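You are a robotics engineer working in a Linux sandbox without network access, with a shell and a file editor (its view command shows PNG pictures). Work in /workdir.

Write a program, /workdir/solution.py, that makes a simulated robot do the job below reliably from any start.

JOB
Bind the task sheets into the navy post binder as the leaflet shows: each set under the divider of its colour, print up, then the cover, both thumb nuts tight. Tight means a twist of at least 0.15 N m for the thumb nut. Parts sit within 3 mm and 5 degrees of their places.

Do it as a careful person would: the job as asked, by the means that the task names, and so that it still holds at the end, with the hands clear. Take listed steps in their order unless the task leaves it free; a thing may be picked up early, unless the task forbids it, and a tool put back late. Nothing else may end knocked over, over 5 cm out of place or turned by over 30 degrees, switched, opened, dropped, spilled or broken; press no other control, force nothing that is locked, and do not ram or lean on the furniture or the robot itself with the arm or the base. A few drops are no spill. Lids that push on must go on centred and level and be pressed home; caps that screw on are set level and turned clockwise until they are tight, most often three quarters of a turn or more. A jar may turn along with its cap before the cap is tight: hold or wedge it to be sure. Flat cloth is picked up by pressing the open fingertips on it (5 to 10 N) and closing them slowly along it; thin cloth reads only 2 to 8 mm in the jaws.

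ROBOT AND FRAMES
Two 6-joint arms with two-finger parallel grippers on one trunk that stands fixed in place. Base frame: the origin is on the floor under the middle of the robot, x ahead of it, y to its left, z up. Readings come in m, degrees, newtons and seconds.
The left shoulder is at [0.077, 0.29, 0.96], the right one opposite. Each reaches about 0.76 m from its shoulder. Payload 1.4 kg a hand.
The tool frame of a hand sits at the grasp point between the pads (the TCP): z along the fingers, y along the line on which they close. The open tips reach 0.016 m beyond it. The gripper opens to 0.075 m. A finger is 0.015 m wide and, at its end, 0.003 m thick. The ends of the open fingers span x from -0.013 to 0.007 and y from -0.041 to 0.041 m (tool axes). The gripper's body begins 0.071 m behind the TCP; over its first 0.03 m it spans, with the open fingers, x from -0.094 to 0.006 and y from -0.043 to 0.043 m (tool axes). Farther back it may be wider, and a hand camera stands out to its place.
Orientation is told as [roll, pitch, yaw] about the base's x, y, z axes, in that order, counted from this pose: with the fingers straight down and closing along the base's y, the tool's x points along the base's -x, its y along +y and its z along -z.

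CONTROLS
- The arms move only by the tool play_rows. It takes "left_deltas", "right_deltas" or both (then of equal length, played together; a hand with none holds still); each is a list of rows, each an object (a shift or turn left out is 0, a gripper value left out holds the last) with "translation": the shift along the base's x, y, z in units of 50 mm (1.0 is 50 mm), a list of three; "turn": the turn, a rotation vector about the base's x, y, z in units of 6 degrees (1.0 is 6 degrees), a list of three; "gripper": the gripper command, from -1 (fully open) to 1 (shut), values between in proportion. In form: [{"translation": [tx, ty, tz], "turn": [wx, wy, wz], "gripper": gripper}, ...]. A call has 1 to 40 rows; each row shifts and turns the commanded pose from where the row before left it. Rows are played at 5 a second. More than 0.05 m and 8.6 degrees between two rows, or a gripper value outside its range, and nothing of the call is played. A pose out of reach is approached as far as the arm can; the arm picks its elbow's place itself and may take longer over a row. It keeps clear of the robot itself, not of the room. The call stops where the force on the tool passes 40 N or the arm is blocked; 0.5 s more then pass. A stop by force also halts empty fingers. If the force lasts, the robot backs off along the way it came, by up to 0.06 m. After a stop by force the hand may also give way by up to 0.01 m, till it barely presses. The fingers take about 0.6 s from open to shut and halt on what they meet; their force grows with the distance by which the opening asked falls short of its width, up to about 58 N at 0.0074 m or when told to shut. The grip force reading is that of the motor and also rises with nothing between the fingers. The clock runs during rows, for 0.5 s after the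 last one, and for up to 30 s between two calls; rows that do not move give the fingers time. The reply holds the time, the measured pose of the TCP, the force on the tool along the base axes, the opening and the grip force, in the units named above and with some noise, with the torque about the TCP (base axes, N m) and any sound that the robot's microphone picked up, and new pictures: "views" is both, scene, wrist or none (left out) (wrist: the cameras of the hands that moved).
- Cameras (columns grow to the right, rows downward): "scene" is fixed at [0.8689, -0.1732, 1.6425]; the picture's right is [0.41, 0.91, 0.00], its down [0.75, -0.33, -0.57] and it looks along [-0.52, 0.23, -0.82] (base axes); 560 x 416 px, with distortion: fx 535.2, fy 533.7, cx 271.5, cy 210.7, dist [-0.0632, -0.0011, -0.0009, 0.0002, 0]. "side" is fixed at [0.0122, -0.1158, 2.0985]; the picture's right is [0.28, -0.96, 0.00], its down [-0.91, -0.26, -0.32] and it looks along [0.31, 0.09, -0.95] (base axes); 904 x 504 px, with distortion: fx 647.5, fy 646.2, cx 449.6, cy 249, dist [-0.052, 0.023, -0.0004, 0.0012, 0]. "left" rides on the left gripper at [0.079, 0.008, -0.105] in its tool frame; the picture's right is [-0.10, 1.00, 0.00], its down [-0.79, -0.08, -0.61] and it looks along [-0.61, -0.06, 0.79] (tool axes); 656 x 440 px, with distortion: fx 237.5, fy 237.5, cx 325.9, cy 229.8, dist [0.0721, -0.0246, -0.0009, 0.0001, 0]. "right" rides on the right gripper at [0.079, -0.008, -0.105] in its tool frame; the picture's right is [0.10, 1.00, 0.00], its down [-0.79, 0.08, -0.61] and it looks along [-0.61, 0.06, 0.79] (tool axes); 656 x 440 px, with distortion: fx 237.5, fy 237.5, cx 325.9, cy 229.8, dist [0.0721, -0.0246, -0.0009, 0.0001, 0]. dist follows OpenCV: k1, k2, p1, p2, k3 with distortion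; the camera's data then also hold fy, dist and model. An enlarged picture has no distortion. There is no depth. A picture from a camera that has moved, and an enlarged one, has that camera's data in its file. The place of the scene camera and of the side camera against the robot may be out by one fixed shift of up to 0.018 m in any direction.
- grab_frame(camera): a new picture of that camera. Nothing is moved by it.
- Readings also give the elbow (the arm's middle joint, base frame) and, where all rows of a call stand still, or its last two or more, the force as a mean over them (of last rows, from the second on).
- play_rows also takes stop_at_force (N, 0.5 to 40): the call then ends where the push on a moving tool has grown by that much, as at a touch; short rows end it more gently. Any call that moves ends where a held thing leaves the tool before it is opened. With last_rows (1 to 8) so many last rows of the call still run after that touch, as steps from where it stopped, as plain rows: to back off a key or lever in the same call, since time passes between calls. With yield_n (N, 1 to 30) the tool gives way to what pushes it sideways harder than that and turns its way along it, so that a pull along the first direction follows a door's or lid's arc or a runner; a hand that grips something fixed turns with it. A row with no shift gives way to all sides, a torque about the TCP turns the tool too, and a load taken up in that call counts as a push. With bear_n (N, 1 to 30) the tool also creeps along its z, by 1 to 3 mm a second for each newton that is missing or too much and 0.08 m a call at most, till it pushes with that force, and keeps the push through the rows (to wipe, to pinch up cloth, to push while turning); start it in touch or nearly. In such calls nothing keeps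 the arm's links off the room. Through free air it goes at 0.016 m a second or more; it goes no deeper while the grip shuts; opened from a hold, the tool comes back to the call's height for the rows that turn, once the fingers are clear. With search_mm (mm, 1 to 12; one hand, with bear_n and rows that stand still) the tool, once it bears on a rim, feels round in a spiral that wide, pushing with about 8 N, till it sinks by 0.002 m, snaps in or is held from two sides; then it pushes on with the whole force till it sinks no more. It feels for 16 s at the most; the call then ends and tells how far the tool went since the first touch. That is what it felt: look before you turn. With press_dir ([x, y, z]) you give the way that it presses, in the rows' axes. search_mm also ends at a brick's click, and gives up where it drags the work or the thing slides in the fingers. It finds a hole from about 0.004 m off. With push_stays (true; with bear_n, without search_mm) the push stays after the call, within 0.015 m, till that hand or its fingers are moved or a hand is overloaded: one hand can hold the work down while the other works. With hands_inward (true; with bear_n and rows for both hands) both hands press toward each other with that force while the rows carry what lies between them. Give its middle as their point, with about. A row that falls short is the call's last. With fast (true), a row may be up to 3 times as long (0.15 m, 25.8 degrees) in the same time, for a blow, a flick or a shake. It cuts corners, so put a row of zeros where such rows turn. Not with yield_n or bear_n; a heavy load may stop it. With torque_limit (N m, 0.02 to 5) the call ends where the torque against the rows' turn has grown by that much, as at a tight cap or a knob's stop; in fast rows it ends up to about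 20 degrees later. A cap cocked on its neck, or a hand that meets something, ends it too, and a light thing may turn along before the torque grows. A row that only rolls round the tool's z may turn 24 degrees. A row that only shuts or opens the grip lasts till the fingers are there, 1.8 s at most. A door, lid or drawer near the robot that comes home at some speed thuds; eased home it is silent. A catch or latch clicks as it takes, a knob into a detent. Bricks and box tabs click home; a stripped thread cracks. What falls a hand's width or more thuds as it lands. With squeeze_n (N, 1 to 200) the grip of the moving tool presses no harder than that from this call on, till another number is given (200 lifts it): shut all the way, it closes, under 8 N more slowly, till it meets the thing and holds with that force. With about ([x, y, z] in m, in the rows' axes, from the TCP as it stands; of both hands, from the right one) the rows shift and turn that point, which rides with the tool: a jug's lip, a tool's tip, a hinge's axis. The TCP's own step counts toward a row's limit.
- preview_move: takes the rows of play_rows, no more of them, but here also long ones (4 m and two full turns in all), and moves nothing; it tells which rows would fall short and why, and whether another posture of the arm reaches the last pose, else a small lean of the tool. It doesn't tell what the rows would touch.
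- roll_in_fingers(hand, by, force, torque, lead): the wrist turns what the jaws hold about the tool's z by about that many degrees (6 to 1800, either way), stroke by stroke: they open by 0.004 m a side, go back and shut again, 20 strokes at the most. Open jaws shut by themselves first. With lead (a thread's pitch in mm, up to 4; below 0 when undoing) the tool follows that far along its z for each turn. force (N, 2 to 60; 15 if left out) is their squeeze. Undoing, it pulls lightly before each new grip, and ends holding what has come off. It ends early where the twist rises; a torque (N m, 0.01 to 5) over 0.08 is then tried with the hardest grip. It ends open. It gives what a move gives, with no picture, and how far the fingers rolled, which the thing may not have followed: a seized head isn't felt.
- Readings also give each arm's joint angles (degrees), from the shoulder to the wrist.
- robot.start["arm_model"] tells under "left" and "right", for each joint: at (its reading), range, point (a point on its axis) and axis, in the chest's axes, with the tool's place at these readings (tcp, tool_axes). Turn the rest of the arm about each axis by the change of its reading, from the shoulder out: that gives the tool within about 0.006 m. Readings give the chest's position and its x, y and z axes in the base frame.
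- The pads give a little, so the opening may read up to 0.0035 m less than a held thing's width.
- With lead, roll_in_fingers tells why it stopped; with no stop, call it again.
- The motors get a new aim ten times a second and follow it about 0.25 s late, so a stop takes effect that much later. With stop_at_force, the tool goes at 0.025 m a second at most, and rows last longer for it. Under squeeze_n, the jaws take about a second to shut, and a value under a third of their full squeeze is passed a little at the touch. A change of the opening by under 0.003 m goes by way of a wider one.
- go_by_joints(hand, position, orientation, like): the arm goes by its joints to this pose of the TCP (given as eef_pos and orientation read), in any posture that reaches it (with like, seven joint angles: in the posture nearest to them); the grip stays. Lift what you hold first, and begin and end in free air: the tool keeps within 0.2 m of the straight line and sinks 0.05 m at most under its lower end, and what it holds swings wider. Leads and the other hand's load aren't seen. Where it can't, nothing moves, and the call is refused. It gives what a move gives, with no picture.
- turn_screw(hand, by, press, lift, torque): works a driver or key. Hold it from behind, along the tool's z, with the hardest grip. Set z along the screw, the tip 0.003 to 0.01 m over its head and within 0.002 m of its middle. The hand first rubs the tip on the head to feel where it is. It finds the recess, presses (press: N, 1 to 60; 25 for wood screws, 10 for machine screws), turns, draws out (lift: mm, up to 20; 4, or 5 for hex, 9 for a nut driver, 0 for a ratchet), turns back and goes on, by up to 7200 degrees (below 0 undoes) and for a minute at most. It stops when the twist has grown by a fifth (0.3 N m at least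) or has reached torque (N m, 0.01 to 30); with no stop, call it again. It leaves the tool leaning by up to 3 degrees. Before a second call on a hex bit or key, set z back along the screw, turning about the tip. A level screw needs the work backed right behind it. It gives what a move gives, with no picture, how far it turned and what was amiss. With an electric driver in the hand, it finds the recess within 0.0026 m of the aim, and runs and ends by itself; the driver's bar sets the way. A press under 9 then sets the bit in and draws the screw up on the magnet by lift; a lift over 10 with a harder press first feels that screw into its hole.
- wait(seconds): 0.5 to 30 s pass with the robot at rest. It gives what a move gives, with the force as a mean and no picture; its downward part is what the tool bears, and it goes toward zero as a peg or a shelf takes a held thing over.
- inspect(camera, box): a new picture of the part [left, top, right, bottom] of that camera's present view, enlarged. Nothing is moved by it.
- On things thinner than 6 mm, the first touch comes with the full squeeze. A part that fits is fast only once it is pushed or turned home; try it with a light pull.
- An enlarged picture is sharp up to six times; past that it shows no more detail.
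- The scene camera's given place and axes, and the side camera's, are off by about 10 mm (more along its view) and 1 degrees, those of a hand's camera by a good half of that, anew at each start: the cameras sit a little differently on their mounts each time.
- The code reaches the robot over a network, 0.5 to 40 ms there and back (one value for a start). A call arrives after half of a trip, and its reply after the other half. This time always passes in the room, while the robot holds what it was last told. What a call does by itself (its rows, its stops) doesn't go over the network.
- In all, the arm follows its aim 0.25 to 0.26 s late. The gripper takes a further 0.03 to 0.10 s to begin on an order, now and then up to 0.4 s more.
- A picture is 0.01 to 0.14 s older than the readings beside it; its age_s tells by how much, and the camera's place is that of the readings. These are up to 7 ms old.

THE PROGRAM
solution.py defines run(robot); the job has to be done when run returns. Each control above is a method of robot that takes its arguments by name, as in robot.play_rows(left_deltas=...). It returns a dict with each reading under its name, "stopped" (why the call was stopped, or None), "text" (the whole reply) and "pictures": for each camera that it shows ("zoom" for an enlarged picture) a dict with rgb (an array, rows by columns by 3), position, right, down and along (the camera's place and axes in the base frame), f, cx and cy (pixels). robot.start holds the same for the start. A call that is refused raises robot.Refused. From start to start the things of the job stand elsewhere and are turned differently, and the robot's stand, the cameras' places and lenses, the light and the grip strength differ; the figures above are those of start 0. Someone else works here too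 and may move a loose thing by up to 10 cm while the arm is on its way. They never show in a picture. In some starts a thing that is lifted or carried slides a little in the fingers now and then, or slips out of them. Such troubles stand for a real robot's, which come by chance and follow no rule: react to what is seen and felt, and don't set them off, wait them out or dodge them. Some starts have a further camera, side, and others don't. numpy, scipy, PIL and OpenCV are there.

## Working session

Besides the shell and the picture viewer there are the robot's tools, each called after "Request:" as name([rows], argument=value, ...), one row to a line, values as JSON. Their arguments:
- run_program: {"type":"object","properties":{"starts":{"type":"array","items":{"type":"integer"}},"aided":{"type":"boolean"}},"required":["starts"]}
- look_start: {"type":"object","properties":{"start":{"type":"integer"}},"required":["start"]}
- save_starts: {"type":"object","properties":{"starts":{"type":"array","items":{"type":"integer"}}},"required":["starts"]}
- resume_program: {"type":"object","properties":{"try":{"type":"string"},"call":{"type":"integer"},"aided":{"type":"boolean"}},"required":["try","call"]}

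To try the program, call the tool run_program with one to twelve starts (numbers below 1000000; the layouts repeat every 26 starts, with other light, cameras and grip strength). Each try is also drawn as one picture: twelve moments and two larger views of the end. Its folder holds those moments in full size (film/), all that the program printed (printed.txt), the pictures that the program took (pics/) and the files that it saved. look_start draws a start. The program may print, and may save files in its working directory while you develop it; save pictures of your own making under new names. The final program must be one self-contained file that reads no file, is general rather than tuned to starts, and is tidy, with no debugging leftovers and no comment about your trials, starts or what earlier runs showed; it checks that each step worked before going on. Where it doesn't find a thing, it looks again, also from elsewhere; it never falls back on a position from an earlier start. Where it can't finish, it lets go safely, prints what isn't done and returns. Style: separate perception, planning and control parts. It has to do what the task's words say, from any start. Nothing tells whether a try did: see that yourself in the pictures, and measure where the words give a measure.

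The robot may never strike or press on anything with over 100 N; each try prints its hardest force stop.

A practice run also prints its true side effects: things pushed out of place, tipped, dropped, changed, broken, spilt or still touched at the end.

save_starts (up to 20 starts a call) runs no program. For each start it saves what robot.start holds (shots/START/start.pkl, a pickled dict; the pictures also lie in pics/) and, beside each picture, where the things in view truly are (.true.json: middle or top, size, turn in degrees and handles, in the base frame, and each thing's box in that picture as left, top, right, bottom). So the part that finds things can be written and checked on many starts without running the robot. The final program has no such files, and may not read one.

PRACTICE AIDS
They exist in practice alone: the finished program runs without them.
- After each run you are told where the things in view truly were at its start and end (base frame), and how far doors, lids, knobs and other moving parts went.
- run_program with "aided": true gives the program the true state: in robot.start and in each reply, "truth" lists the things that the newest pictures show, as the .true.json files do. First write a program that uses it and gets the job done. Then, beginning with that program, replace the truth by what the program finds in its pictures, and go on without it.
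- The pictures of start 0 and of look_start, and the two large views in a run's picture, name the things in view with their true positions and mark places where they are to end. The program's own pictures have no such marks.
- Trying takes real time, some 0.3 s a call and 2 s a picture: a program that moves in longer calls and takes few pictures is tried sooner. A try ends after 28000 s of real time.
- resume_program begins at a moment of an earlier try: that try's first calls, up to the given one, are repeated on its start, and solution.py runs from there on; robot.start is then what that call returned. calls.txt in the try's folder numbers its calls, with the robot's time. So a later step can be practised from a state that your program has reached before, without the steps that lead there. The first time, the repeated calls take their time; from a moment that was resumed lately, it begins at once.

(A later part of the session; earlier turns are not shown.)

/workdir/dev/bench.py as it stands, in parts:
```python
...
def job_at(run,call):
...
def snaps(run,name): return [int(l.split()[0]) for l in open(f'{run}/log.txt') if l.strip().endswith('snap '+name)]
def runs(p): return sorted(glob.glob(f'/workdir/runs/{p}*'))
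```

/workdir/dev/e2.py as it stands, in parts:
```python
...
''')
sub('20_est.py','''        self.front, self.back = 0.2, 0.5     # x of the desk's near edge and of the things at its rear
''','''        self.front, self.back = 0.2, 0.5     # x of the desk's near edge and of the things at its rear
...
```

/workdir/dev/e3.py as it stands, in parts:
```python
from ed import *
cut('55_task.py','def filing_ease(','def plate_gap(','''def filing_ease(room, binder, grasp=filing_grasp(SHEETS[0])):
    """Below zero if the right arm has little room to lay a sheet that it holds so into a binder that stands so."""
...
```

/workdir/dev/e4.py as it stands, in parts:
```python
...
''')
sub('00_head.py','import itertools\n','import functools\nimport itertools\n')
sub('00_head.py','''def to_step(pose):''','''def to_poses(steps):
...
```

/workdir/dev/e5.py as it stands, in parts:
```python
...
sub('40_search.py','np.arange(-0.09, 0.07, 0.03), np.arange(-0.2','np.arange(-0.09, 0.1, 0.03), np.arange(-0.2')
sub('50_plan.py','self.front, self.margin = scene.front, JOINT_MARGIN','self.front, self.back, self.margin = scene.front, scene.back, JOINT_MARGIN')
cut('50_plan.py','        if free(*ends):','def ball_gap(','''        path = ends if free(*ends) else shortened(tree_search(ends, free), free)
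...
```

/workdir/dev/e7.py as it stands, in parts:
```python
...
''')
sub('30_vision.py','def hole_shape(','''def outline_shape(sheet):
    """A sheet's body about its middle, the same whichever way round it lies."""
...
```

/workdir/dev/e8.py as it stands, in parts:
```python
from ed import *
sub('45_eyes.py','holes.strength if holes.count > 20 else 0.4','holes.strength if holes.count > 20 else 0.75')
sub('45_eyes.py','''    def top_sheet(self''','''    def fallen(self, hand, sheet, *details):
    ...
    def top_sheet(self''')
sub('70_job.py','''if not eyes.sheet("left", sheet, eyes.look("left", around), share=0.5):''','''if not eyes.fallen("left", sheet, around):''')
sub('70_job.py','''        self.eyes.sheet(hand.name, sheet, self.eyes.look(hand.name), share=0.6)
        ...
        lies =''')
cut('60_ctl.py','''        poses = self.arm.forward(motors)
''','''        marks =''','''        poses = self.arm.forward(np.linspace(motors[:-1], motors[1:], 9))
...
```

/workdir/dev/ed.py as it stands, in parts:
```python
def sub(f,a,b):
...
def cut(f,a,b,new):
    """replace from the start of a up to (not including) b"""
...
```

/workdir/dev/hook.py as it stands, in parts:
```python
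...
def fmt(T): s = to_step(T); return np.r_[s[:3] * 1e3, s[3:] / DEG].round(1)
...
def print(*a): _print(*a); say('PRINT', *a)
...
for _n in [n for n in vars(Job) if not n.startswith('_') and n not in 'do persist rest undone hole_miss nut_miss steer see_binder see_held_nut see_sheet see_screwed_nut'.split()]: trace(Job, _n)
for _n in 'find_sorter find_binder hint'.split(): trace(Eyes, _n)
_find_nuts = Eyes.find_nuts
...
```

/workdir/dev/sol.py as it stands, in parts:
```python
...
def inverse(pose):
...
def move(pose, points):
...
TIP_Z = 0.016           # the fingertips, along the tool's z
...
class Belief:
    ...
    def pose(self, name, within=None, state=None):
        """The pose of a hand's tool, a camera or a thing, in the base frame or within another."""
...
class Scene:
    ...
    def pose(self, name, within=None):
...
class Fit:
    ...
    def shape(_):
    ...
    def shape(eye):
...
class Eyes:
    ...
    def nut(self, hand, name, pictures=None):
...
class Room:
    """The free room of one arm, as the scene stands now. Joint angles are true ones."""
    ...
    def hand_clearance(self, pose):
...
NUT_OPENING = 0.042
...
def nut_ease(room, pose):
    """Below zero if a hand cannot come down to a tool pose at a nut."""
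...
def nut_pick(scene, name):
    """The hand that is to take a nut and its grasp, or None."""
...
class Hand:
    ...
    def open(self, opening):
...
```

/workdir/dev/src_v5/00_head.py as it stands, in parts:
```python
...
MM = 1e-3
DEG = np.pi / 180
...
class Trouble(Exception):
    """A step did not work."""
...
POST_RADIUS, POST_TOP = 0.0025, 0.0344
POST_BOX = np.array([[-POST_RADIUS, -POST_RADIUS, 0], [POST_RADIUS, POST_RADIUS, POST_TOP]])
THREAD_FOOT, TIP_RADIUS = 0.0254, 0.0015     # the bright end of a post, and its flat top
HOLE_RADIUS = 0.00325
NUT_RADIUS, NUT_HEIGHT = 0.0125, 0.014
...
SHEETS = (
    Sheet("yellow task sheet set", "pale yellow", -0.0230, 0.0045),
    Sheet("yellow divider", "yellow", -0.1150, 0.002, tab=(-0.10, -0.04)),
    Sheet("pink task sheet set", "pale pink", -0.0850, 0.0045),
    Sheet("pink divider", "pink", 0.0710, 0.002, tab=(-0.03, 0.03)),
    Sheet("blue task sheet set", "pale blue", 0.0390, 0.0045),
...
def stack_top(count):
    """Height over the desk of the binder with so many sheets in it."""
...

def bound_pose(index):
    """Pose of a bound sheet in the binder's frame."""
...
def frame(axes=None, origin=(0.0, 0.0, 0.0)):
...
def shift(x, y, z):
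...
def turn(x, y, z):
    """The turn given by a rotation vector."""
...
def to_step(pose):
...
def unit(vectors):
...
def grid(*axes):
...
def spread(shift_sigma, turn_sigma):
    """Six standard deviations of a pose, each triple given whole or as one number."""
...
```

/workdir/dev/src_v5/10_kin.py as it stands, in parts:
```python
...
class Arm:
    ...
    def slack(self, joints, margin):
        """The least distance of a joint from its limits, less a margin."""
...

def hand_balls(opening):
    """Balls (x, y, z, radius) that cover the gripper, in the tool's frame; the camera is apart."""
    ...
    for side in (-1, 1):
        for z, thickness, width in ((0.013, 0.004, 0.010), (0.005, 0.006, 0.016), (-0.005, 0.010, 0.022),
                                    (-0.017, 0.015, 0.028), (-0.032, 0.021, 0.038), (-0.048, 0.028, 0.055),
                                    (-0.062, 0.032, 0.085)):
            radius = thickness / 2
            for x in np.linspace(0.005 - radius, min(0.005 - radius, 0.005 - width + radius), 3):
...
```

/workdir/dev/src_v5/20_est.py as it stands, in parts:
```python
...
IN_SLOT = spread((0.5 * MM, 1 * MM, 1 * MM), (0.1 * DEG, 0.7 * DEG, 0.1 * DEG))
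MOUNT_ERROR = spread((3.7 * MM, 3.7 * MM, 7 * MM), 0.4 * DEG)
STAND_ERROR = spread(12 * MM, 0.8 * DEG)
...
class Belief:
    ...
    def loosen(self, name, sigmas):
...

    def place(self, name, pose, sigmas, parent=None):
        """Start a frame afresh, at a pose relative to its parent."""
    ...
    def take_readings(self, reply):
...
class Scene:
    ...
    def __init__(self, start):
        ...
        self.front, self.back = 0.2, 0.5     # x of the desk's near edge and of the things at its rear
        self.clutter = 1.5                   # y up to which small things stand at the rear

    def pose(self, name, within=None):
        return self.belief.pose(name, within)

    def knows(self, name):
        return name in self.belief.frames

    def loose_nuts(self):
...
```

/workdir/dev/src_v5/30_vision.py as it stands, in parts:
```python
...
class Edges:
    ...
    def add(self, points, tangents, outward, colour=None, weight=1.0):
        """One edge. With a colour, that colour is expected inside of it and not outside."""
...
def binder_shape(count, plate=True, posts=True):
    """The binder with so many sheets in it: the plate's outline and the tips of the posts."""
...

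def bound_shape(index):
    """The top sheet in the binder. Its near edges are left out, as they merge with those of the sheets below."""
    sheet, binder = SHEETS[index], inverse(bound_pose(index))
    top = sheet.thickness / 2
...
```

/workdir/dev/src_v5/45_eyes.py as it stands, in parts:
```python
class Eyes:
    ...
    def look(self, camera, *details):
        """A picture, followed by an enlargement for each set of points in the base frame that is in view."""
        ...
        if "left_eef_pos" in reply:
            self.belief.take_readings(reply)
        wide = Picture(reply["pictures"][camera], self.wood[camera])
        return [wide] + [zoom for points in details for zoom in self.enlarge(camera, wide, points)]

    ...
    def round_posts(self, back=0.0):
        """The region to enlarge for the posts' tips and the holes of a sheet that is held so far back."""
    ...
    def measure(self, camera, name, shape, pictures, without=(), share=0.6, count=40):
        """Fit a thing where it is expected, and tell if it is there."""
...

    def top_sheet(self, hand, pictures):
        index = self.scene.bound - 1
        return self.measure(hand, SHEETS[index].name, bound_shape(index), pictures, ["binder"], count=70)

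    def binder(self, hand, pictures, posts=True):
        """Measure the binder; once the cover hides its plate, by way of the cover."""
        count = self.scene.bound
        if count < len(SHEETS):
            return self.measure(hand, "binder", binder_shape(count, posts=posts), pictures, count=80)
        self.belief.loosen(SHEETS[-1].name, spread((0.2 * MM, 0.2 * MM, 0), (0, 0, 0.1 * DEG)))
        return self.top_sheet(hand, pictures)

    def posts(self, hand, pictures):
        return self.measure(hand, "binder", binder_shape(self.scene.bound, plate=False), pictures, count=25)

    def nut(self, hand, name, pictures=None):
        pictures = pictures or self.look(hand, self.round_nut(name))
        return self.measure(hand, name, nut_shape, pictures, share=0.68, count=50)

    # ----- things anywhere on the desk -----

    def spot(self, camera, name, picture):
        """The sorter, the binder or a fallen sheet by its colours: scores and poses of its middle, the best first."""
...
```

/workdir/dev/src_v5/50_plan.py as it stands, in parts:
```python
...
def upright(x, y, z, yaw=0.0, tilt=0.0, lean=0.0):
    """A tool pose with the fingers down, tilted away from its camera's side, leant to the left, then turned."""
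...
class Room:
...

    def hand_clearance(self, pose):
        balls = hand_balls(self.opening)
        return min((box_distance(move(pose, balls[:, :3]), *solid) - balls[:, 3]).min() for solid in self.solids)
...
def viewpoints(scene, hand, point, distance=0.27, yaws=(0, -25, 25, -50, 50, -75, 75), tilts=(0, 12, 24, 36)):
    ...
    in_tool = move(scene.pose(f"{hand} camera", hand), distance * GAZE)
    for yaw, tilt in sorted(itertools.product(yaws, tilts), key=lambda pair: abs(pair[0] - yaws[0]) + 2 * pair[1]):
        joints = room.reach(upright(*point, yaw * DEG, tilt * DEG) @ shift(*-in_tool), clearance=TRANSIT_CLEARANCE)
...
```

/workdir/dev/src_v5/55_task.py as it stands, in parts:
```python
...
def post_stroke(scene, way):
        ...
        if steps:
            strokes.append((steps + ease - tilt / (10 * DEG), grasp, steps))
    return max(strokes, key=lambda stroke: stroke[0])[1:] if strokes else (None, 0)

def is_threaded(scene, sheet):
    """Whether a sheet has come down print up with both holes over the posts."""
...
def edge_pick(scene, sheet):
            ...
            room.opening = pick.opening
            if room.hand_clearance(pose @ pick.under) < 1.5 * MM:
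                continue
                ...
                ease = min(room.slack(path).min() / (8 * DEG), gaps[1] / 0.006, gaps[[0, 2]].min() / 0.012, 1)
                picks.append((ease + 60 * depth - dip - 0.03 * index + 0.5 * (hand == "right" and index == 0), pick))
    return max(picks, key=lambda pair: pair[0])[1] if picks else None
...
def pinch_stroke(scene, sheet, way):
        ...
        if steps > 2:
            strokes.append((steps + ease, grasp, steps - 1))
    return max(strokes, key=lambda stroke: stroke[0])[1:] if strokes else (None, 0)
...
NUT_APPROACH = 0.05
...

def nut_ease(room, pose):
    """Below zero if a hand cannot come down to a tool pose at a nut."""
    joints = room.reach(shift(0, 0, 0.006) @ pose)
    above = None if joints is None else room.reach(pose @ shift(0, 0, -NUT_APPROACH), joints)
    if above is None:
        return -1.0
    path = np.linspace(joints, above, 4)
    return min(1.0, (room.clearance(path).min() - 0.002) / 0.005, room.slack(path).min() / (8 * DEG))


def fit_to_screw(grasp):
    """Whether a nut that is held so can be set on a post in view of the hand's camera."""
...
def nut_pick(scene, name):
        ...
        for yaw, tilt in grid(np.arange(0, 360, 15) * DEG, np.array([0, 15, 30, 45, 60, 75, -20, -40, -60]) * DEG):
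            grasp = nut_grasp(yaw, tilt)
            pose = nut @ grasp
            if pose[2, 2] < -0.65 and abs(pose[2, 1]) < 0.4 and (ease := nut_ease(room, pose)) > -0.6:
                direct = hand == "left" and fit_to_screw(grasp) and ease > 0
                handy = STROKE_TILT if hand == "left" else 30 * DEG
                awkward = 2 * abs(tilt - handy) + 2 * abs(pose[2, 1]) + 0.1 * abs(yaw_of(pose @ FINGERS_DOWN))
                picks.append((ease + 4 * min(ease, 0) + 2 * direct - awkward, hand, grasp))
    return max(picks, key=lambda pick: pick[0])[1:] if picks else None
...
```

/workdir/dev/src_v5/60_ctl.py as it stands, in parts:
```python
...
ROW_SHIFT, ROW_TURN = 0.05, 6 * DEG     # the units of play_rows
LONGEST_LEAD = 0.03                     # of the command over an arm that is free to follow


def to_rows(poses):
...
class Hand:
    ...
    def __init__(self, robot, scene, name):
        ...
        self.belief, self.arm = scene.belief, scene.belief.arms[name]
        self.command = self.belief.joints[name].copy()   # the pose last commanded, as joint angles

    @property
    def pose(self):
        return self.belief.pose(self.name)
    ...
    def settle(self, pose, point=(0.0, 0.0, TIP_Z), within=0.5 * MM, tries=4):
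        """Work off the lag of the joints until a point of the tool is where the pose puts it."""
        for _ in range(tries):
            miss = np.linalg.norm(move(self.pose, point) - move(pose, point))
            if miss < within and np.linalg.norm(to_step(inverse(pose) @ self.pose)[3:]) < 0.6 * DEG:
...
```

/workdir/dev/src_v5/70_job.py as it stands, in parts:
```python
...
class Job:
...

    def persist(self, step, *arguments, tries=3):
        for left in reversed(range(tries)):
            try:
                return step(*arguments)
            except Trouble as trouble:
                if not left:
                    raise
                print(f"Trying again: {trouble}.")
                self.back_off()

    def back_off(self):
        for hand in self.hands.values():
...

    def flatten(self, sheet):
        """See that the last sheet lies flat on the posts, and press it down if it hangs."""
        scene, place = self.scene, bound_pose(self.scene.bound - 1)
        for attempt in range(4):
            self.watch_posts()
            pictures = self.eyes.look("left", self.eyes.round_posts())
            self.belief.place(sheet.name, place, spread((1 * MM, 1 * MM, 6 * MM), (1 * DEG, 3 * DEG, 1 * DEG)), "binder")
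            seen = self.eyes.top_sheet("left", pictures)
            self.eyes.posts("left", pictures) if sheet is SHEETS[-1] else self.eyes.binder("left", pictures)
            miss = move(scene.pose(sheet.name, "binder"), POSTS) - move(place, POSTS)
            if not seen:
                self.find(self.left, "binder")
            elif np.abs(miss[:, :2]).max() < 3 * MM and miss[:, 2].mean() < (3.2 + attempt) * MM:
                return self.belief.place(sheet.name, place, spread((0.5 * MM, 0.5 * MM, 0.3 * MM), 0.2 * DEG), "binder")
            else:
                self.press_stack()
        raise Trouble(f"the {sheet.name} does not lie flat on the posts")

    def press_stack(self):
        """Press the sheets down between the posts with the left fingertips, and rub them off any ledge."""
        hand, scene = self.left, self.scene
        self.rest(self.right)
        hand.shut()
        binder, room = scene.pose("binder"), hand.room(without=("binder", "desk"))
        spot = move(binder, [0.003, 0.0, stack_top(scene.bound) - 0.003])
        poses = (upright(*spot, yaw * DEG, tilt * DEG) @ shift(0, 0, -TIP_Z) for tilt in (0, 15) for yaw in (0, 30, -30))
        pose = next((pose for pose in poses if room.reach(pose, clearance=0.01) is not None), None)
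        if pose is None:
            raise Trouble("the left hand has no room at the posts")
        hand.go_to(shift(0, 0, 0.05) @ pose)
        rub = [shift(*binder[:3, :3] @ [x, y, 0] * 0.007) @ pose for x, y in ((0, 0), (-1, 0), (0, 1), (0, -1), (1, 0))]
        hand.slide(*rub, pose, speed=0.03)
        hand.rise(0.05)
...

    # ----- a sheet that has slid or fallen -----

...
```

```bash
cd /workdir/runs; grep -n "False\|PRINT" 027_start131/log.txt | cut -c1-150 | head -50
```

```text
27:  16   14.7   m10 left sorter: False 0.98 0.98 48 d [-2.  -1.7  1.6 -0.2  0.  -0.3]
239: 220  309.0  PRINT Trying again: the blue divider does not go onto the posts.
359: 337  447.0    m96 left binder: False 0.54 0.51 84 d [ 0.7  0.   0.1  0.1 -0.   0.6]
369: 339  447.0  PRINT Trying again: the post is not where it was.
389: 356  460.4    m107 left binder: False 0.60 0.56 84 d [ 0.1 -0.2  0.1 -0.  -0.  -0.1]
399: 358  460.4  PRINT Trying again: the post is not where it was.
407: 363  466.5    m113 left binder: False 0.59 0.56 84 d [ 0.2 -0.   0.   0.  -0.   0.1]
417: 365  466.5  PRINT Trying again: the post is not where it was.
441: 383  490.0    m123 left thumb nut 1: False 0.47 0.36 97 d [-0.4  0.  -1.   0.2 -1.3  0.1]
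442: 385  490.0    m124 left thumb nut 1: False 0.55 0.41 194 d [ 1.8 -1.4 -1.6 -0.3 -0.3 -0.3]
445: 385  490.0  PRINT Trying again: the thumb nut is not on its post.
455: 389  498.9     m125 left sorter: False 0.97 0.97 69 d [-7.3 -3.7  2.4 -0.4  0.4 -0.5]
486: 421  535.5    m135 left thumb nut 1: False 0.54 0.46 97 d [ 1.3 -1.2  0.2  1.1 -0.6 -0.2]
487: 423  535.5    m136 left thumb nut 1: False 0.53 0.40 194 d [ 1.9 -1.6  0.1 -0.5  1.8 -0.3]
490: 423  535.5  PRINT Trying again: the thumb nut is not on its post.
500: 427  544.5     m137 left sorter: False 0.99 0.99 71 d [-6.5 -3.5  2.4 -0.4  0.2 -0.6]
771: 711 1055.2  PRINT The binder is complete.
```

```bash
cd /workdir/dev; sed -n '352,370p;418,490p' ../runs/027_start131/log.txt | grep -v "snap\|generator" | cut -c1-130; python3 - <<'E'
import cv2,numpy as np
R='/workdir/runs/'
ims=[cv2.imread(R+f) for f in ('027_start131/m/96.jpg','027_start131/m/124.jpg','027_start128/m/77.jpg')]
w=max(i.shape[1] for i in ims); cv2.imwrite('/workdir/out/a.jpg',np.vstack([np.pad(i,((0,0),(0,w-i.shape[1]),(0,0))) for i in ims]))
E
```

```text
 330  443.9    nut [-0.5 -0.8 -1.8] F [2.7, 0.5, 0.0] T [0.01, 0.06, 0.02]
 331  444.6    nut [-0.6  0.4 -3.4] F [-6.6, -1.1, 0.9] T [0.05, -0.01, 0.03]
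 333  444.6    m92 left thumb nut 1: True 0.94 0.94 124 d [-0.3  0.   0.2  0.   0.1 -0. ]
 333  444.6    m93 left navy binder cover: True 0.96 0.96 169 d [-2.7 -0.1  1.3 -0.1  0.4  0.1]
 333  444.6    nut [ 2.4  0.6 -4.5] F [-6.6, -1.1, 0.9] T [0.05, -0.01, 0.03]
 337  447.0    m94 left thumb nut 1: True 0.89 0.88 124 d [ 0.1  0.  -0.1 -0.1  0.2  0. ]
 337  447.0    m95 left navy binder cover: True 0.94 0.94 234 d [-0.8  0.   1.7  0.   0.4  0.1]
 337  447.0    m96 left binder: False 0.54 0.51 84 d [ 0.7  0.   0.1  0.1 -0.   0.6]
 337  447.0    > find left binder
 337  447.0     > find_binder left
 338  447.0      spot left binder 0.41 [442.8 401.9 750.    0.    0.   85.6]
 338  447.0      m97 left navy binder cover: True 1.00 1.00 152 d [-8.3  8.6 -0.9  0.1 -0.7 -0.1]
 338  447.0      m98 left navy binder cover: True 0.94 0.94 178 d [ 7.3 -7.   0.   0.1 -0.1 -0.2]
 339  447.0      m99 left navy binder cover: True 0.92 0.92 257 d [ 0.  -0.1  0.2  0.1  0.1 -0.2]
 339  447.0      = True 
 339  447.0    ! the post is not where it was
 339  447.0   ! the post is not where it was
 339  447.0  PRINT Trying again: the post is not where it was.
 339  447.0  > back_off
 365  466.5  > back_off
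 366  470.1  > fasten 1
 366  470.1   > seat_nut thumb nut 1 1
 370  472.0    m117 left thumb nut 1: True 0.93 0.92 124 d [-0.1  0.   0.1 -0.   0.1 -0. ]
 370  472.0    m118 left navy binder cover: True 0.91 0.91 233 d [-2.  -0.1  1.5 -0.2  0.6  0.2]
 370  472.0    m119 left binder: True 0.79 0.77 86 d [ 3.1  0.4 -0.  -0.1  0.   0.3]
 371  473.6    nut [ 0.6 -1.3  8.6] F [-6.3, -2.7, 1.3] T [-0.08, 0.03, -0.03]
 372  474.3    nut [-0.6 -0.   5.6] F [2.3, -0.4, 0.4] T [-0.02, 0.08, 0.0]
 373  475.1    nut [-0.3  0.1  4.5] F [-0.4, 1.0, 1.6] T [-0.04, 0.03, -0.05]
 374  475.8    nut [ 0.1 -0.2  2.2] F [-5.6, -1.8, 1.3] T [-0.02, 0.0, 0.01]
 375  476.6    nut [ 0.2  0.1 -0.7] F [-8.3, -2.1, 0.4] T [0.0, -0.01, -0.04]
 376  477.3    nut [-0.1  0.1 -2.2] F [-0.1, 0.4, 2.8] T [-0.02, 0.06, 0.02]
 377  478.0    nut [-0.3 -0.3 -4.3] F [0.2, 0.1, 3.3] T [-0.04, 0.05, 0.0]
 379  478.0    m120 left thumb nut 1: True 0.90 0.90 124 d [-0.4  0.   0.3  0.1  0.1 -0. ]
 379  478.0    m121 left navy binder cover: True 0.95 0.95 170 d [-1.4  0.2  0.4 -0.2  0.3  0.1]
 379  478.0    nut [ 1.4 -0.4 -4.3] F [0.2, 0.1, 3.3] T [-0.04, 0.05, 0.0]
 379  478.0    > stroke 1 . [0.481, 0.454, 0.787]
 379  478.0     nut [ 1.4 -0.4 -4.3] F [0.2, 0.1, 3.3] T [-0.04, 0.05, 0.0]
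 381  484.4   > tighten 1
 383  490.0    m122 left navy binder cover: True 0.96 0.95 141 d [-2.4 -0.5  3.5 -0.2  0.9  0.2]
 383  490.0    m123 left thumb nut 1: False 0.47 0.36 97 d [-0.4  0.  -1.   0.2 -1.3  0.1]
 385  490.0    m124 left thumb nut 1: False 0.55 0.41 194 d [ 1.8 -1.4 -1.6 -0.3 -0.3 -0.3]
 385  490.0    ! the thumb nut is not on its post
 385  490.0   ! the thumb nut is not on its post
 385  490.0  PRINT Trying again: the thumb nut is not on its post.
 385  490.0  > back_off
 387  492.9  > fasten 1
 387  492.9   > fetch_nut
 387  492.9    > find_nut
 387  492.9     > nut_places
 387  492.9     > look_at left [0.482, 0.456, 0.787]
 388  498.9      = True 
 389  498.9     m125 left sorter: False 0.97 0.97 69 d [-7.3 -3.7  2.4 -0.4  0.4 -0.5]
 390  498.9     found thumb nut 1 [480.2 454.2 787.9] tilt 27
 390  498.9     = ('thumb nut 1', 'left', '.') 
 390  498.9    > pick_nut left thumb nut 1 .
 394  506.2     m126 left thumb nut 1: True 0.94 0.93 196 d [-0.8  0.5 -0.5 -0.3 -0.5 -0. ]
 397  507.8     m127 left thumb nut 1: True 0.92 0.92 194 d [-1.  -1.1 -0.4 -0.5  0.  -0.1]
 400  510.6     > shut 0.019 0.026
 401  511.5      = True left 22.0
 402  512.9     = True 
 404  512.9    m128 left thumb nut 1: True 0.84 0.82 122 d [-0.7  0.3  1.7  0.1 -0.3 -0. ]
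 404  512.9    = thumb nut 1 
 404  512.9   > seat_nut thumb nut 1 1
 408  516.8    m129 left thumb nut 1: True 0.88 0.87 124 d [ 0.1 -0.1 -1.9 -0.1  0.1  0. ]
 408  516.8    m130 left navy binder cover: True 0.93 0.93 215 d [-4.1 -0.4  3.2 -0.1  1.  -0. ]
 408  516.8    m131 left binder: True 0.79 0.79 84 d [ 0.5 -0.  -0.  -0.   0.   0.1]
 409  518.2    nut [ 0.2 -0.7  7.8] F [3.8, 2.1, -0.2] T [-0.06, 0.06, 0.0]
 410  519.0    nut [ 0.4 -0.2  6.2] F [5.3, 1.2, -1.4] T [-0.05, 0.01, 0.01]
 411  519.7    nut [-1.   0.7  5.3] F [-0.2, 0.1, 0.6] T [-0.07, 0.06, -0.03]
 412  520.5    nut [0.4 0.5 2.8] F [-0.7, 0.0, 0.7] T [-0.05, 0.03, -0.04]
 413  521.2    nut [-0.4  0.1  1. ] F [-0.2, 0.0, 2.6] T [-0.07, 0.02, -0.03]
 414  521.9    nut [-0.6 -0.3 -1.4] F [0.2, 0.1, 1.7] T [-0.01, 0.06, 0.02]
 415  522.7    nut [-1.1 -0.9 -3.7] F [-5.6, -2.1, 1.4] T [0.07, -0.04, 0.03]
 417  522.7    m132 left thumb nut 1: True 0.94 0.94 124 d [-0.1  0.1 -0.1  0.   0.3  0. ]
 417  522.7    m133 left navy binder cover: True 0.96 0.96 170 d [-1.   0.6  0.6 -0.2  0.3 -0. ]
 417  522.7    nut [-0.4 -1.4 -4.3] F [-5.6, -2.1, 1.4] T [0.07, -0.04, 0.03]
 417  522.7    > stroke 1 . [0.481, 0.456, 0.787]
 417  522.7     nut [-0.4 -1.4 -4.3] F [-5.6, -2.1, 1.4] T [0.07, -0.04, 0.03]
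 419  529.9   > tighten 1
 421  535.5    m134 left navy binder cover: True 0.96 0.95 141 d [-3.  -0.7  2.8  0.   0.8 -0.1]
 421  535.5    m135 left thumb nut 1: False 0.54 0.46 97 d [ 1.3 -1.2  0.2  1.1 -0.6 -0.2]
 423  535.5    m136 left thumb nut 1: False 0.53 0.40 194 d [ 1.9 -1.6  0.1 -0.5  1.8 -0.3]
 423  535.5    ! the thumb nut is not on its post
 423  535.5   ! the thumb nut is not on its post
 423  535.5  PRINT Trying again: the thumb nut is not on its post.
```

View /workdir/out/a.jpg

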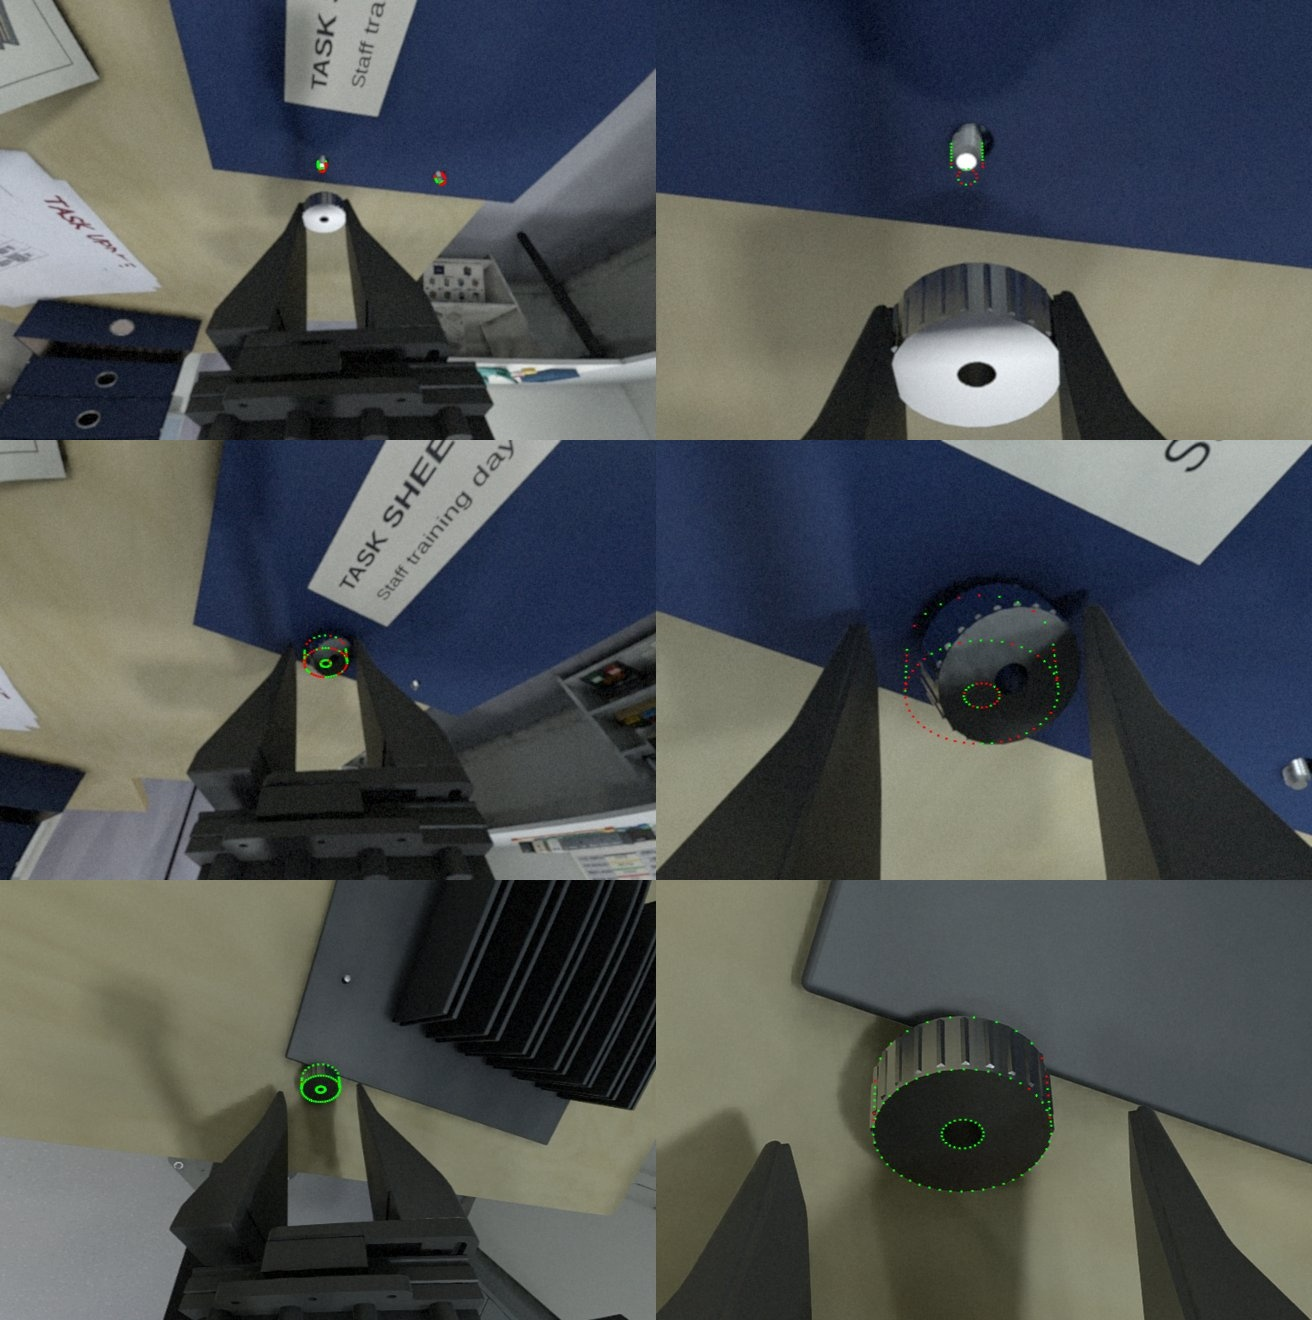

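```bash
cd /workdir/dev; export OMP_NUM_THREADS=1 OPENBLAS_NUM_THREADS=1; grep -n "STOP\|found thumb\|snap fasten" ../runs/027_start128/log.txt | cut -c1-90; cat > t13.py <<'E'
from bench import *
run=runs('027_start128')[0]
for n in snaps(run,'fasten')[1:4]:
    job=job_at(run,n); sc=job.scene; name='thumb nut 1'; nut=sc.pose(name); print('nut',fmt(nut),nut[:3,2], 'in sorter',fmt(sc.pose(name,'sorter'))[:3],sc.pose(name,'sorter')[:3,2])
    h,g=nut_pick(sc,name); pose=nut@g; print(h,'grasp in nut',fmt(g),'tool z',pose[:3,2],'tool y',pose[:3,1])
    for op in (NUT_OPENING,0.025):
        for side in (-1,1):
            tips=move(pose,[[0.005,side*(op/2+.0015),TIP_Z],[-0.0085,side*(op/2+.0015),TIP_Z]]); print('  ',op,side,(move(inverse(sc.pose('sorter')),tips)*1e3).round(1).tolist())
    room=Room(sc,h,without=[name],opening=NUT_OPENING,alone=True); print('  clear',room.hand_clearance(pose),nut_ease(room,pose))
E
python3 t13.py
```

```text
22:  12    6.6   found thumb nut 1 [408.7  -6.1 761.4] tilt 37
280: 265  367.1  snap fasten
289: 268  370.6     found thumb nut 1 [340.8  11.8 759.9] tilt 39
294: 278  385.5     STOP play_rows stopped in row 1 (left hand): the force on the tool pas
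300: 280  388.8  snap fasten
309: 283  395.6     found thumb nut 1 [342.9  12.3 758. ] tilt 39
315: 296  412.2      STOP play_rows stopped in row 1 (left hand): the force on the tool pa
322: 298  414.5  snap fasten
331: 301  421.9     found thumb nut 1 [342.8  18.5 759.8] tilt 40
336: 312  437.4     STOP play_rows stopped in row 1 (left hand): the force on the tool pas
342: 314  441.2  snap fasten
351: 317  448.2     found thumb nut 1 [342.4  19.  759.3] tilt 39
356: 328  463.7     STOP play_rows stopped in row 1 (left hand): the force on the tool pas
362: 330  467.0  snap fasten
371: 333  473.8     found thumb nut 1 [341.8  19.4 757.7] tilt 38
376: 344  489.5     STOP play_rows stopped in row 1 (left hand): the force on the tool pas
382: 346  492.8  snap fasten
391: 349  500.0     found thumb nut 1 [342.9  18.6 759.6] tilt 38
396: 360  515.2     STOP play_rows stopped in row 1 (left hand): the force on the tool pas
nut [340.07  12.28 759.64 -60.64   1.74 169.06] [-0.64  0.02  0.77] in sorter [-114.33  110.31    9.75] [-0.64 -0.01  0.77]
left grasp in nut [ -2.8   -1.62  14.07 -42.81 159.78   5.64] tool z [ 0.44 -0.15 -0.89] tool y [ 0.37 -0.87  0.33]
   0.042 -1 [[-119.4, 131.5, 2.4], [-130.1, 124.6, -2.0]]
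   0.042 1 [[-100.8, 93.3, 17.3], [-111.5, 86.4, 12.9]]
   0.025 -1 [[-115.9, 124.3, 5.2], [-126.6, 117.3, 0.8]]
   0.025 1 [[-104.3, 100.5, 14.5], [-115.0, 93.6, 10.0]]
  clear 0.00014017507590091856 0.8284612362007511
nut [341.86  12.95 758.7  -60.65   2.14 168.95] [-0.64  0.03  0.77] in sorter [-111.89  110.47    8.72] [-0.64 -0.01  0.77]
left grasp in nut [ -3.12  -0.84  14.07 -21.55 163.69   2.84] tool z [ 0.42 -0.09 -0.9 ] tool y [ 0.18 -0.97  0.18]
   0.042 -1 [[-112.4, 133.1, 5.0], [-124.2, 129.3, -0.3]]
   0.042 1 [[-102.2, 90.1, 13.2], [-114.0, 86.3, 7.9]]
   0.025 -1 [[-110.5, 125.0, 6.5], [-122.3, 121.2, 1.2]]
   0.025 1 [[-104.1, 98.2, 11.6], [-115.9, 94.4, 6.3]]
  clear 0.0024005150159207584 0.4540816843098486
nut [341.95  18.89 760.22 -60.89   2.62 168.73] [-0.64  0.03  0.77] in sorter [-111.52  116.08   10.19] [-0.64  0.    0.77]
left grasp in nut [ -2.8   -1.62  14.07 -42.81 159.78   5.64] tool z [ 0.44 -0.16 -0.88] tool y [ 0.37 -0.87  0.34]
   0.042 -1 [[-116.4, 137.3, 2.6], [-127.1, 130.4, -1.8]]
   0.042 1 [[-98.1, 99.1, 17.9], [-108.9, 92.2, 13.5]]
   0.025 -1 [[-112.9, 130.0, 5.5], [-123.7, 123.1, 1.1]]
   0.025 1 [[-101.6, 106.3, 15.0], [-112.3, 99.4, 10.6]]
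  clear 0.0005267430988404893 0.9059694842696426
```

```bash
cd /workdir/dev; export OMP_NUM_THREADS=1 OPENBLAS_NUM_THREADS=1; cat > t14.py <<'E'
from bench import *
import sol
# replays the first look of each flatten; needs the state there: rebuild from the next snapshot
for run in runs('027')[int(sys.argv[1])::2]:
    L=open(run+'/log.txt').read().splitlines(); out=[]
    for i,l in enumerate(L):
        if '> flatten' in l and 'watch_posts' in L[i+1] and ' m' in L[i+2]:
            v=[float(x) for x in L[i+2].split('[')[1].strip(']').split()]; out.append(f"{v[2]:4.1f}/{v[4]:4.1f}")
    print(run[-3:],' '.join(out[:8]))
E
python3 t14.py 0; python3 t14.py 1; grep -h -A4 "> flatten navy" ../runs/027_start131/log.txt | cut -c1-140
```

```text
124  1.3/ 0.1  1.2/ 0.3  2.1/ 0.6  2.5/ 0.6  2.2/ 0.6  2.0/ 0.5  1.1/ 0.9
126  1.2/ 0.7  1.6/ 0.7  0.9/ 0.3  1.1/ 0.3  1.3/ 0.5  0.7/ 0.2  1.0/ 0.8
128  1.6/ 0.7  1.8/ 0.8  1.8/ 0.6  1.7/ 0.5  1.2/ 0.5  1.3/ 0.5  0.9/ 0.7
130  1.6/ 0.6  2.2/ 0.6  1.6/ 0.2  1.6/ 0.2  8.7/ 0.2  5.6/ 0.3  4.8/ 0.2
132  0.9/ 0.5  1.4/ 0.7  1.0/ 0.3  1.3/ 0.3  6.7/ 0.1  0.2/ 0.3  1.1/ 0.7
134  2.0/ 0.8  1.7/ 0.6  1.9/ 0.6  1.9/ 0.5  1.6/ 0.6  1.5/ 0.5  0.9/ 0.8
125  1.1/ 0.0  2.0/ 0.5  1.0/-0.2  1.5/ 0.3  6.7/ 2.2
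127  1.3/ 0.5  1.8/ 0.6  1.2/ 0.3  1.2/ 0.3  1.2/ 0.5  1.4/ 0.5  1.2/ 1.0
129 22.2/ 9.1  1.6/ 0.8  2.6/ 0.3  0.9/-0.5  1.4/ 0.3  1.2/ 0.2  0.9/ 0.6
131  2.6/ 0.7  1.9/ 0.4  2.6/ 0.6  2.2/ 0.5  1.9/ 0.5  6.8/ 1.9  2.4/ 1.3
133  1.7/ 0.4  1.7/ 0.7  1.5/ 0.6  2.2/ 0.5  6.9/ 0.1  0.4/ 0.1  0.9/ 0.9
135  0.3/ 0.3  1.4/ 0.5  1.5/ 0.5  1.7/ 0.5  9.6/ 3.9
 298  408.9   > flatten navy binder cover
 298  408.9    > watch_posts
 300  408.9    m83 left navy binder cover: True 0.92 0.92 343 d [ 0.4  2.1  2.4 -1.1  1.3 -0.2]
 300  408.9    m84 left binder: True 0.86 0.85 134 d [-0.5 -0.1 -0.7 -0.1 -0.1  0.1]
 301  416.0  snap fasten
```

```bash
cd /workdir/dev; export OMP_NUM_THREADS=1 OPENBLAS_NUM_THREADS=1; cat > e9.py <<'E'
from ed import *
cut('00_head.py','def bound_pose(','\n\n# ====','''def bound_pose(index, hang=0.0):
    """Pose of a sheet in the binder's frame. If its holes hang so far up the posts, it rests on its fore edge."""
    sheet = SHEETS[index]
    return (shift(sheet.fore, 0, stack_top(index) + sheet.thickness / 2) @ turn(0, hang / sheet.fore, 0)
            @ shift(-sheet.fore, 0, 0))
''')
sub('00_head.py','# the bright end of a post, and its flat top','# a post narrows at a ledge, and has a flat top')
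sub('30_vision.py','def bound_shape(index):','def bound_shape(index, hang=0.0):')
sub('30_vision.py','inverse(bound_pose(index))','inverse(bound_pose(index, hang))')
sub('20_est.py','''    def place(self, name, pose, sigmas, parent=None):''','''    def slacken(self, name, step):
        """Let a frame be in doubt by one step, either way."""
        block = self.blocks[name]
        self.covariance[block, block] += np.outer(step, step)

    def place(self, name, pose, sigmas, parent=None):''')
sub('20_est.py','MOUNT_ERROR =','ON_POSTS = spread((0.7 * MM, 0.7 * MM, 0.3 * MM), (0.15 * DEG, 0.15 * DEG, 0.5 * DEG))\nMOUNT_ERROR =')
cut('45_eyes.py','    def top_sheet(self','    def posts(self','''    def top_sheet(self, hand, pictures):
        """How far up the posts the last sheet hangs, or None if it is not seen on them."""
        index = self.scene.bound - 1
        name, ledge, ways = SHEETS[index].name, THREAD_FOOT - stack_top(index), []
        for hang in (ledge + 4 * MM, ledge, 0.0):
            self.belief.place(name, bound_pose(index, hang), ON_POSTS, "binder")
            fit = self.fit(hand, name, bound_shape(index, hang), pictures, ["binder"])
            if fit.share > 0.6 and fit.count > 70:
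                ways.append((fit.strength - 0.03 * (hang > 0), hang))
        return max(ways)[1] if ways else None

    def binder(self, hand, pictures, posts=True):
        """Measure the binder; once the cover hides its plate, by way of the cover, which may hang a little."""
        count = self.scene.bound
        if count < len(SHEETS):
            return self.measure(hand, "binder", binder_shape(count, posts=posts), pictures, count=80)
        name, index = SHEETS[-1].name, count - 1
        self.belief.loosen(name, spread((0.2 * MM, 0.2 * MM, 0), (0, 0, 0.1 * DEG)))
        self.belief.slacken(name, to_step(inverse(bound_pose(index)) @ bound_pose(index, 0.5 * MM)))
        return self.measure(hand, name, bound_shape(index), pictures, ["binder"], count=70)

''')
cut('70_job.py','    def flatten(self','    # ----- a sheet that has slid','''    def flatten(self, sheet):
        """See that the last sheet lies flat on the posts, and nudge it off their ledges if it hangs."""
        nudges = itertools.cycle(stack_nudges(sheet))
        for attempt in range(7):
            self.watch_posts()
            pictures = self.eyes.look("left", self.eyes.round_posts())
            see = self.eyes.posts if sheet is SHEETS[-1] else self.eyes.binder
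            hang = self.eyes.top_sheet("left", pictures) if see("left", pictures) else None
            if hang is None:
                self.find(self.left, "binder")
            elif hang <= attempt * 1.4 * MM and hang < 3 * MM:
                return
            else:
                self.nudge_stack(*next(nudges))
        raise Trouble(f"the {sheet.name} does not lie flat on the posts")

    def nudge_stack(self, start, end):
        """Push with the left fingertips from one point to another, in the binder's frame."""
        hand, binder = self.left, self.scene.pose("binder")
        self.rest(self.right)
        hand.shut()
        poses = pushing_poses(self.scene, move(binder, [start, end]))
        if poses is not None:
            hand.go_to(shift(0, 0, 0.035) @ poses[0])
            hand.slide(poses[0])
            hand.settle(poses[0], within=1.5 * MM, tries=2)
            hand.slide(poses[1], speed=0.02)
            hand.slide(poses[0], shift(0, 0, 0.05) @ poses[0])
            self.belief.loosen("binder", spread((4 * MM, 4 * MM, 0), (0, 0, 3 * DEG)))
        hand.open(NUT_OPENING)

''')
sub('55_task.py','def is_threaded(','''def stack_nudges(sheet):
    """Pushes, as two points each in the binder's frame, for a sheet that hangs: on its edges, or down between the posts."""
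    edges = [([0.004, side * sheet.half_length], [0, side]) for side in (-1, 1)] + [([sheet.spine, 0], [-1, 0])]
    nudges = [(np.r_[np.add(edge, 0.018 * np.array(out)), THREAD_FOOT - 0.003], np.r_[edge, THREAD_FOOT - 0.005])
              for edge, out in edges]
    return nudges + [([0.003, 0, POST_TOP + 0.005], [0.003, 0, THREAD_FOOT - 0.004])]


def pushing_poses(scene, points):
    """Poses of the shut left hand with its tips at two points and its rear away from the push, or None."""
    room, way = Room(scene, "left", without=("binder", "desk")), unit(points[1] - points[0])
    for tilt, yaw in grid(np.array([0, 15, 30]) * DEG, np.array([0, 30, -30, 60, -60, 90, -90, 120, -120]) * DEG):
        poses = [upright(*point, yaw, tilt) @ shift(0, 0, -TIP_Z) for point in points]
        path = room.visit([shift(0, 0, 0.05) @ poses[0], *poses]) if poses[0][:3, 0] @ way > -0.2 else None
        if path is not None and room.clearance(path).min() > 0.006:
            return poses
    return None


def is_threaded(''')
# fingers as they are
cut('10_kin.py','''        for z, thickness, width in ((0.013''','''            radius = thickness / 2''','''        for z, thickness, width in ((0.014, 0.004, 0.014), (0.005, 0.006, 0.021), (-0.005, 0.010, 0.028),
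                                    (-0.017, 0.015, 0.036), (-0.032, 0.021, 0.046), (-0.048, 0.028, 0.06),
                                    (-0.062, 0.032, 0.085)):
''')
cut('55_task.py','def nut_ease(','def fit_to_screw(','''def nut_ease(room, pose):
    """Below zero if a hand cannot come down to a tool pose at a nut and shut there."""
    tips = min(room.hand_clearance(pose, opening) for opening in (NUT_OPENING, 2 * NUT_RADIUS)) / 0.002
    path = room.visit([shift(0, 0, 0.006) @ pose, pose @ shift(0, 0, -NUT_APPROACH)]) if tips > -0.6 else None
    if path is None:
        return -1.0
    path = np.linspace(*path, 4)
    return min(1.0, tips, (room.clearance(path).min() - 0.001) / 0.005, room.slack(path).min() / (8 * DEG))


''')
sub('50_plan.py','''    def hand_clearance(self, pose):
        balls = hand_balls(self.opening)''','''    def hand_clearance(self, pose, opening):
        balls = hand_balls(opening)''')
sub('55_task.py','room.hand_clearance(pose @ pick.under)','room.hand_clearance(pose @ pick.under, pick.opening)')
sub('10_kin.py','def hand_balls(','@functools.lru_cache\ndef hand_balls(')
sub('55_task.py','''            grasp = nut_grasp(yaw, tilt)
            pose = nut @ grasp
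            if pose[2, 2] < -0.65 and abs(pose[2, 1]) < 0.4 and (ease := nut_ease(room, pose)) > -0.6:
''','''            pose = nut @ nut_grasp(yaw, tilt)
            if pose[2, 2] > -0.65 or abs(pose[2, 1]) > 0.4:
                continue
            short = np.clip(0.002 - room.hand_clearance(pose, NUT_OPENING), 0, 0.003)
            grasp = nut_grasp(yaw, tilt) @ shift(0, 0, -short)
            if (ease := nut_ease(room, nut @ grasp)) > -0.6:
''')
sub('55_task.py','''                picks.append((ease + 4 * min(ease, 0) + 2 * direct - awkward, hand, grasp))''','''                picks.append((ease + 4 * min(ease, 0) + 2 * direct - awkward - 150 * short + scene.whim(), hand, grasp))''')
sub('20_est.py','''        self.clutter = 1.5                   # y up to which small things stand at the rear
''','''        self.clutter = 1.5                   # y up to which small things stand at the rear
        self.setbacks = 0                    # of the present step
        self.rng = np.random.default_rng(0)

    def whim(self):
        """Noise for the merit of a choice, so that a step that has failed is tried in another way."""
        return 0.25 * min(self.setbacks, 2) * self.rng.normal()
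''')
cut('70_job.py','    def persist(self','    def back_off(','''    def persist(self, step, *arguments, tries=3):
        for self.scene.setbacks in range(tries):
            try:
                return step(*arguments)
            except Trouble as trouble:
                if self.scene.setbacks == tries - 1:
                    raise
                print(f"Trying again: {trouble}.")
                self.back_off()

''')
sub('50_plan.py','''    for yaw, tilt in sorted(itertools.product(yaws, tilts), key=lambda pair: abs(pair[0] - yaws[0]) + 2 * pair[1]):''','''    ways = itertools.product(yaws, tilts)
    for yaw, tilt in sorted(ways, key=lambda way: abs(way[0] - yaws[0]) + 2 * way[1] + 50 * scene.whim()):''')
sub('55_task.py','strokes.append((steps + ease - tilt / (10 * DEG), grasp, steps))','strokes.append((steps + ease - tilt / (10 * DEG) + scene.whim(), grasp, steps))')
sub('55_task.py','strokes.append((steps + ease, grasp, steps - 1))','strokes.append((steps + ease + 3 * scene.whim(), grasp, steps - 1))')
sub('55_task.py','''                picks.append((ease + 60 * depth - dip - 0.03 * index + 0.5 * (hand == "right" and index == 0), pick))''','''                handy = 60 * depth - dip - 0.03 * index + 0.5 * (hand == "right" and index == 0)
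                picks.append((ease + handy + scene.whim(), pick))''')
# settle: do not lean
sub('60_ctl.py','''        self.belief.take_readings(reply)
        if reply["stopped"]:''','''        self.belief.take_readings(reply)
        self.force = np.linalg.norm(reply[f"{self.name}_ft_force"])
        if reply["stopped"]:''')
sub('60_ctl.py','''as joint angles

''','''as joint angles
        self.force = 0.0

''')
sub('60_ctl.py','''until a point of the tool is where the pose puts it."""
        for _ in range(tries):
''','''until a point of the tool is where the pose puts it, or it meets something."""
        for _ in range(tries):
            if self.force > TOUCH:
                return self.slide(self.pose @ shift(0, 0, -3 * MM))
''')
sub('60_ctl.py','''that is free to follow
''','''that is free to follow
TOUCH = 20                              # N; the joints' friction alone does not read so high
''')
E
python3 e9.py; sed -i "s/^for _n in 'find_sorter find_binder hint'/for _n in 'find_sorter find_binder hint top_sheet'/" hook.py; python3 build.py; cat t6.py; python3 t13.py; python3 - <<'E'
import re,glob,numpy as np
F=[]
for f in glob.glob('/workdir/runs/02[07]*/log.txt'):
    m=[np.linalg.norm(eval(x)) for x in re.findall(r' F (\[[^\]]*\])',open(f).read())]; F.append((round(np.median(m)),round(np.percentile(m,95)),round(max(m))))
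print(F)
E
```

```text
from bench import *
import time
run=runs('020_start116')[0]; job=job_at(run,snaps(run,'fasten')[-1]); sc=job.scene; sc.clutter=sc.pose('sorter')[1,3]+.04
d=load_m('020_start116',156); print(sc.nuts,sc.back,sc.front,fmt(sc.pose('sorter')))
for n in sc.loose_nuts():
    t=time.time(); p=nut_pick(sc,n); print(n,fmt(sc.pose(n)),p and (p[0],fmt(sc.pose(n)@p[1]@FINGERS_DOWN),fmt(p[1]@FINGERS_DOWN)),time.time()-t)
run=runs('020_start115')[0]; job=job_at(run,snaps(run,'seat_nut')[0]); sc=job.scene; sc.clutter=sc.pose('sorter')[1,3]+.04; n=sc.held['left']
for post in (0,1): print(np.array(nut_stroke(sc,n,sc.pose('binder')@nut_on_post(post,0),sc.pose('left',n),200*DEG))[[0,-1]]/DEG)
for s in range(26):
    sc=true_scene(s); way=binder_way(sc); b=way[-1]@inverse(PLATE_MIDDLE); so=sc.pose('sorter')
    picks=[nut_pick(sc,n) for n in sc.nuts]
    print(s,fmt(way[-1])[[0,1,5]],round(filing_ease(filing_room(sc),b),2),[p and p[0] for p in picks])
nut [340.07  12.28 759.64 -60.64   1.74 169.06] [-0.64  0.02  0.77] in sorter [-114.33  110.31    9.75] [-0.64 -0.01  0.77]
left grasp in nut [ -3.38  -0.91  15.07 -21.55 163.69   2.84] tool z [ 0.42 -0.09 -0.9 ] tool y [ 0.19 -0.97  0.18]
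   0.042 -1 [[-115.4, 133.1, 7.0], [-127.2, 129.2, 1.7]]
   0.042 1 [[-105.0, 90.0, 15.0], [-116.8, 86.2, 9.8]]
   0.025 -1 [[-113.4, 124.9, 8.5], [-125.2, 121.1, 3.2]]
   0.025 1 [[-106.9, 98.2, 13.5], [-118.8, 94.3, 8.2]]Traceback (most recent call last):
  File "/workdir/dev/t13.py", line 9, in <module>
    room=Room(sc,h,without=[name],opening=NUT_OPENING,alone=True); print('  clear',room.hand_clearance(pose),nut_ease(room,pose))
                                                                                   ~~~~~~~~~~~~~~~~~~~^^^^^^
TypeError: Room.hand_clearance() missing 1 required positional argument: 'opening'
numpy/_core/fromnumeric.py:3860: RuntimeWarning: Mean of empty slice.
  return _methods._mean(a, axis=axis, dtype=dtype,
numpy/_core/_methods.py:144: RuntimeWarning: invalid value encountered in scalar divide
  ret = ret.dtype.type(ret / rcount)
Traceback (most recent call last):
  File "<stdin>", line 4, in <module>
ValueError: cannot convert float NaN to integer
```

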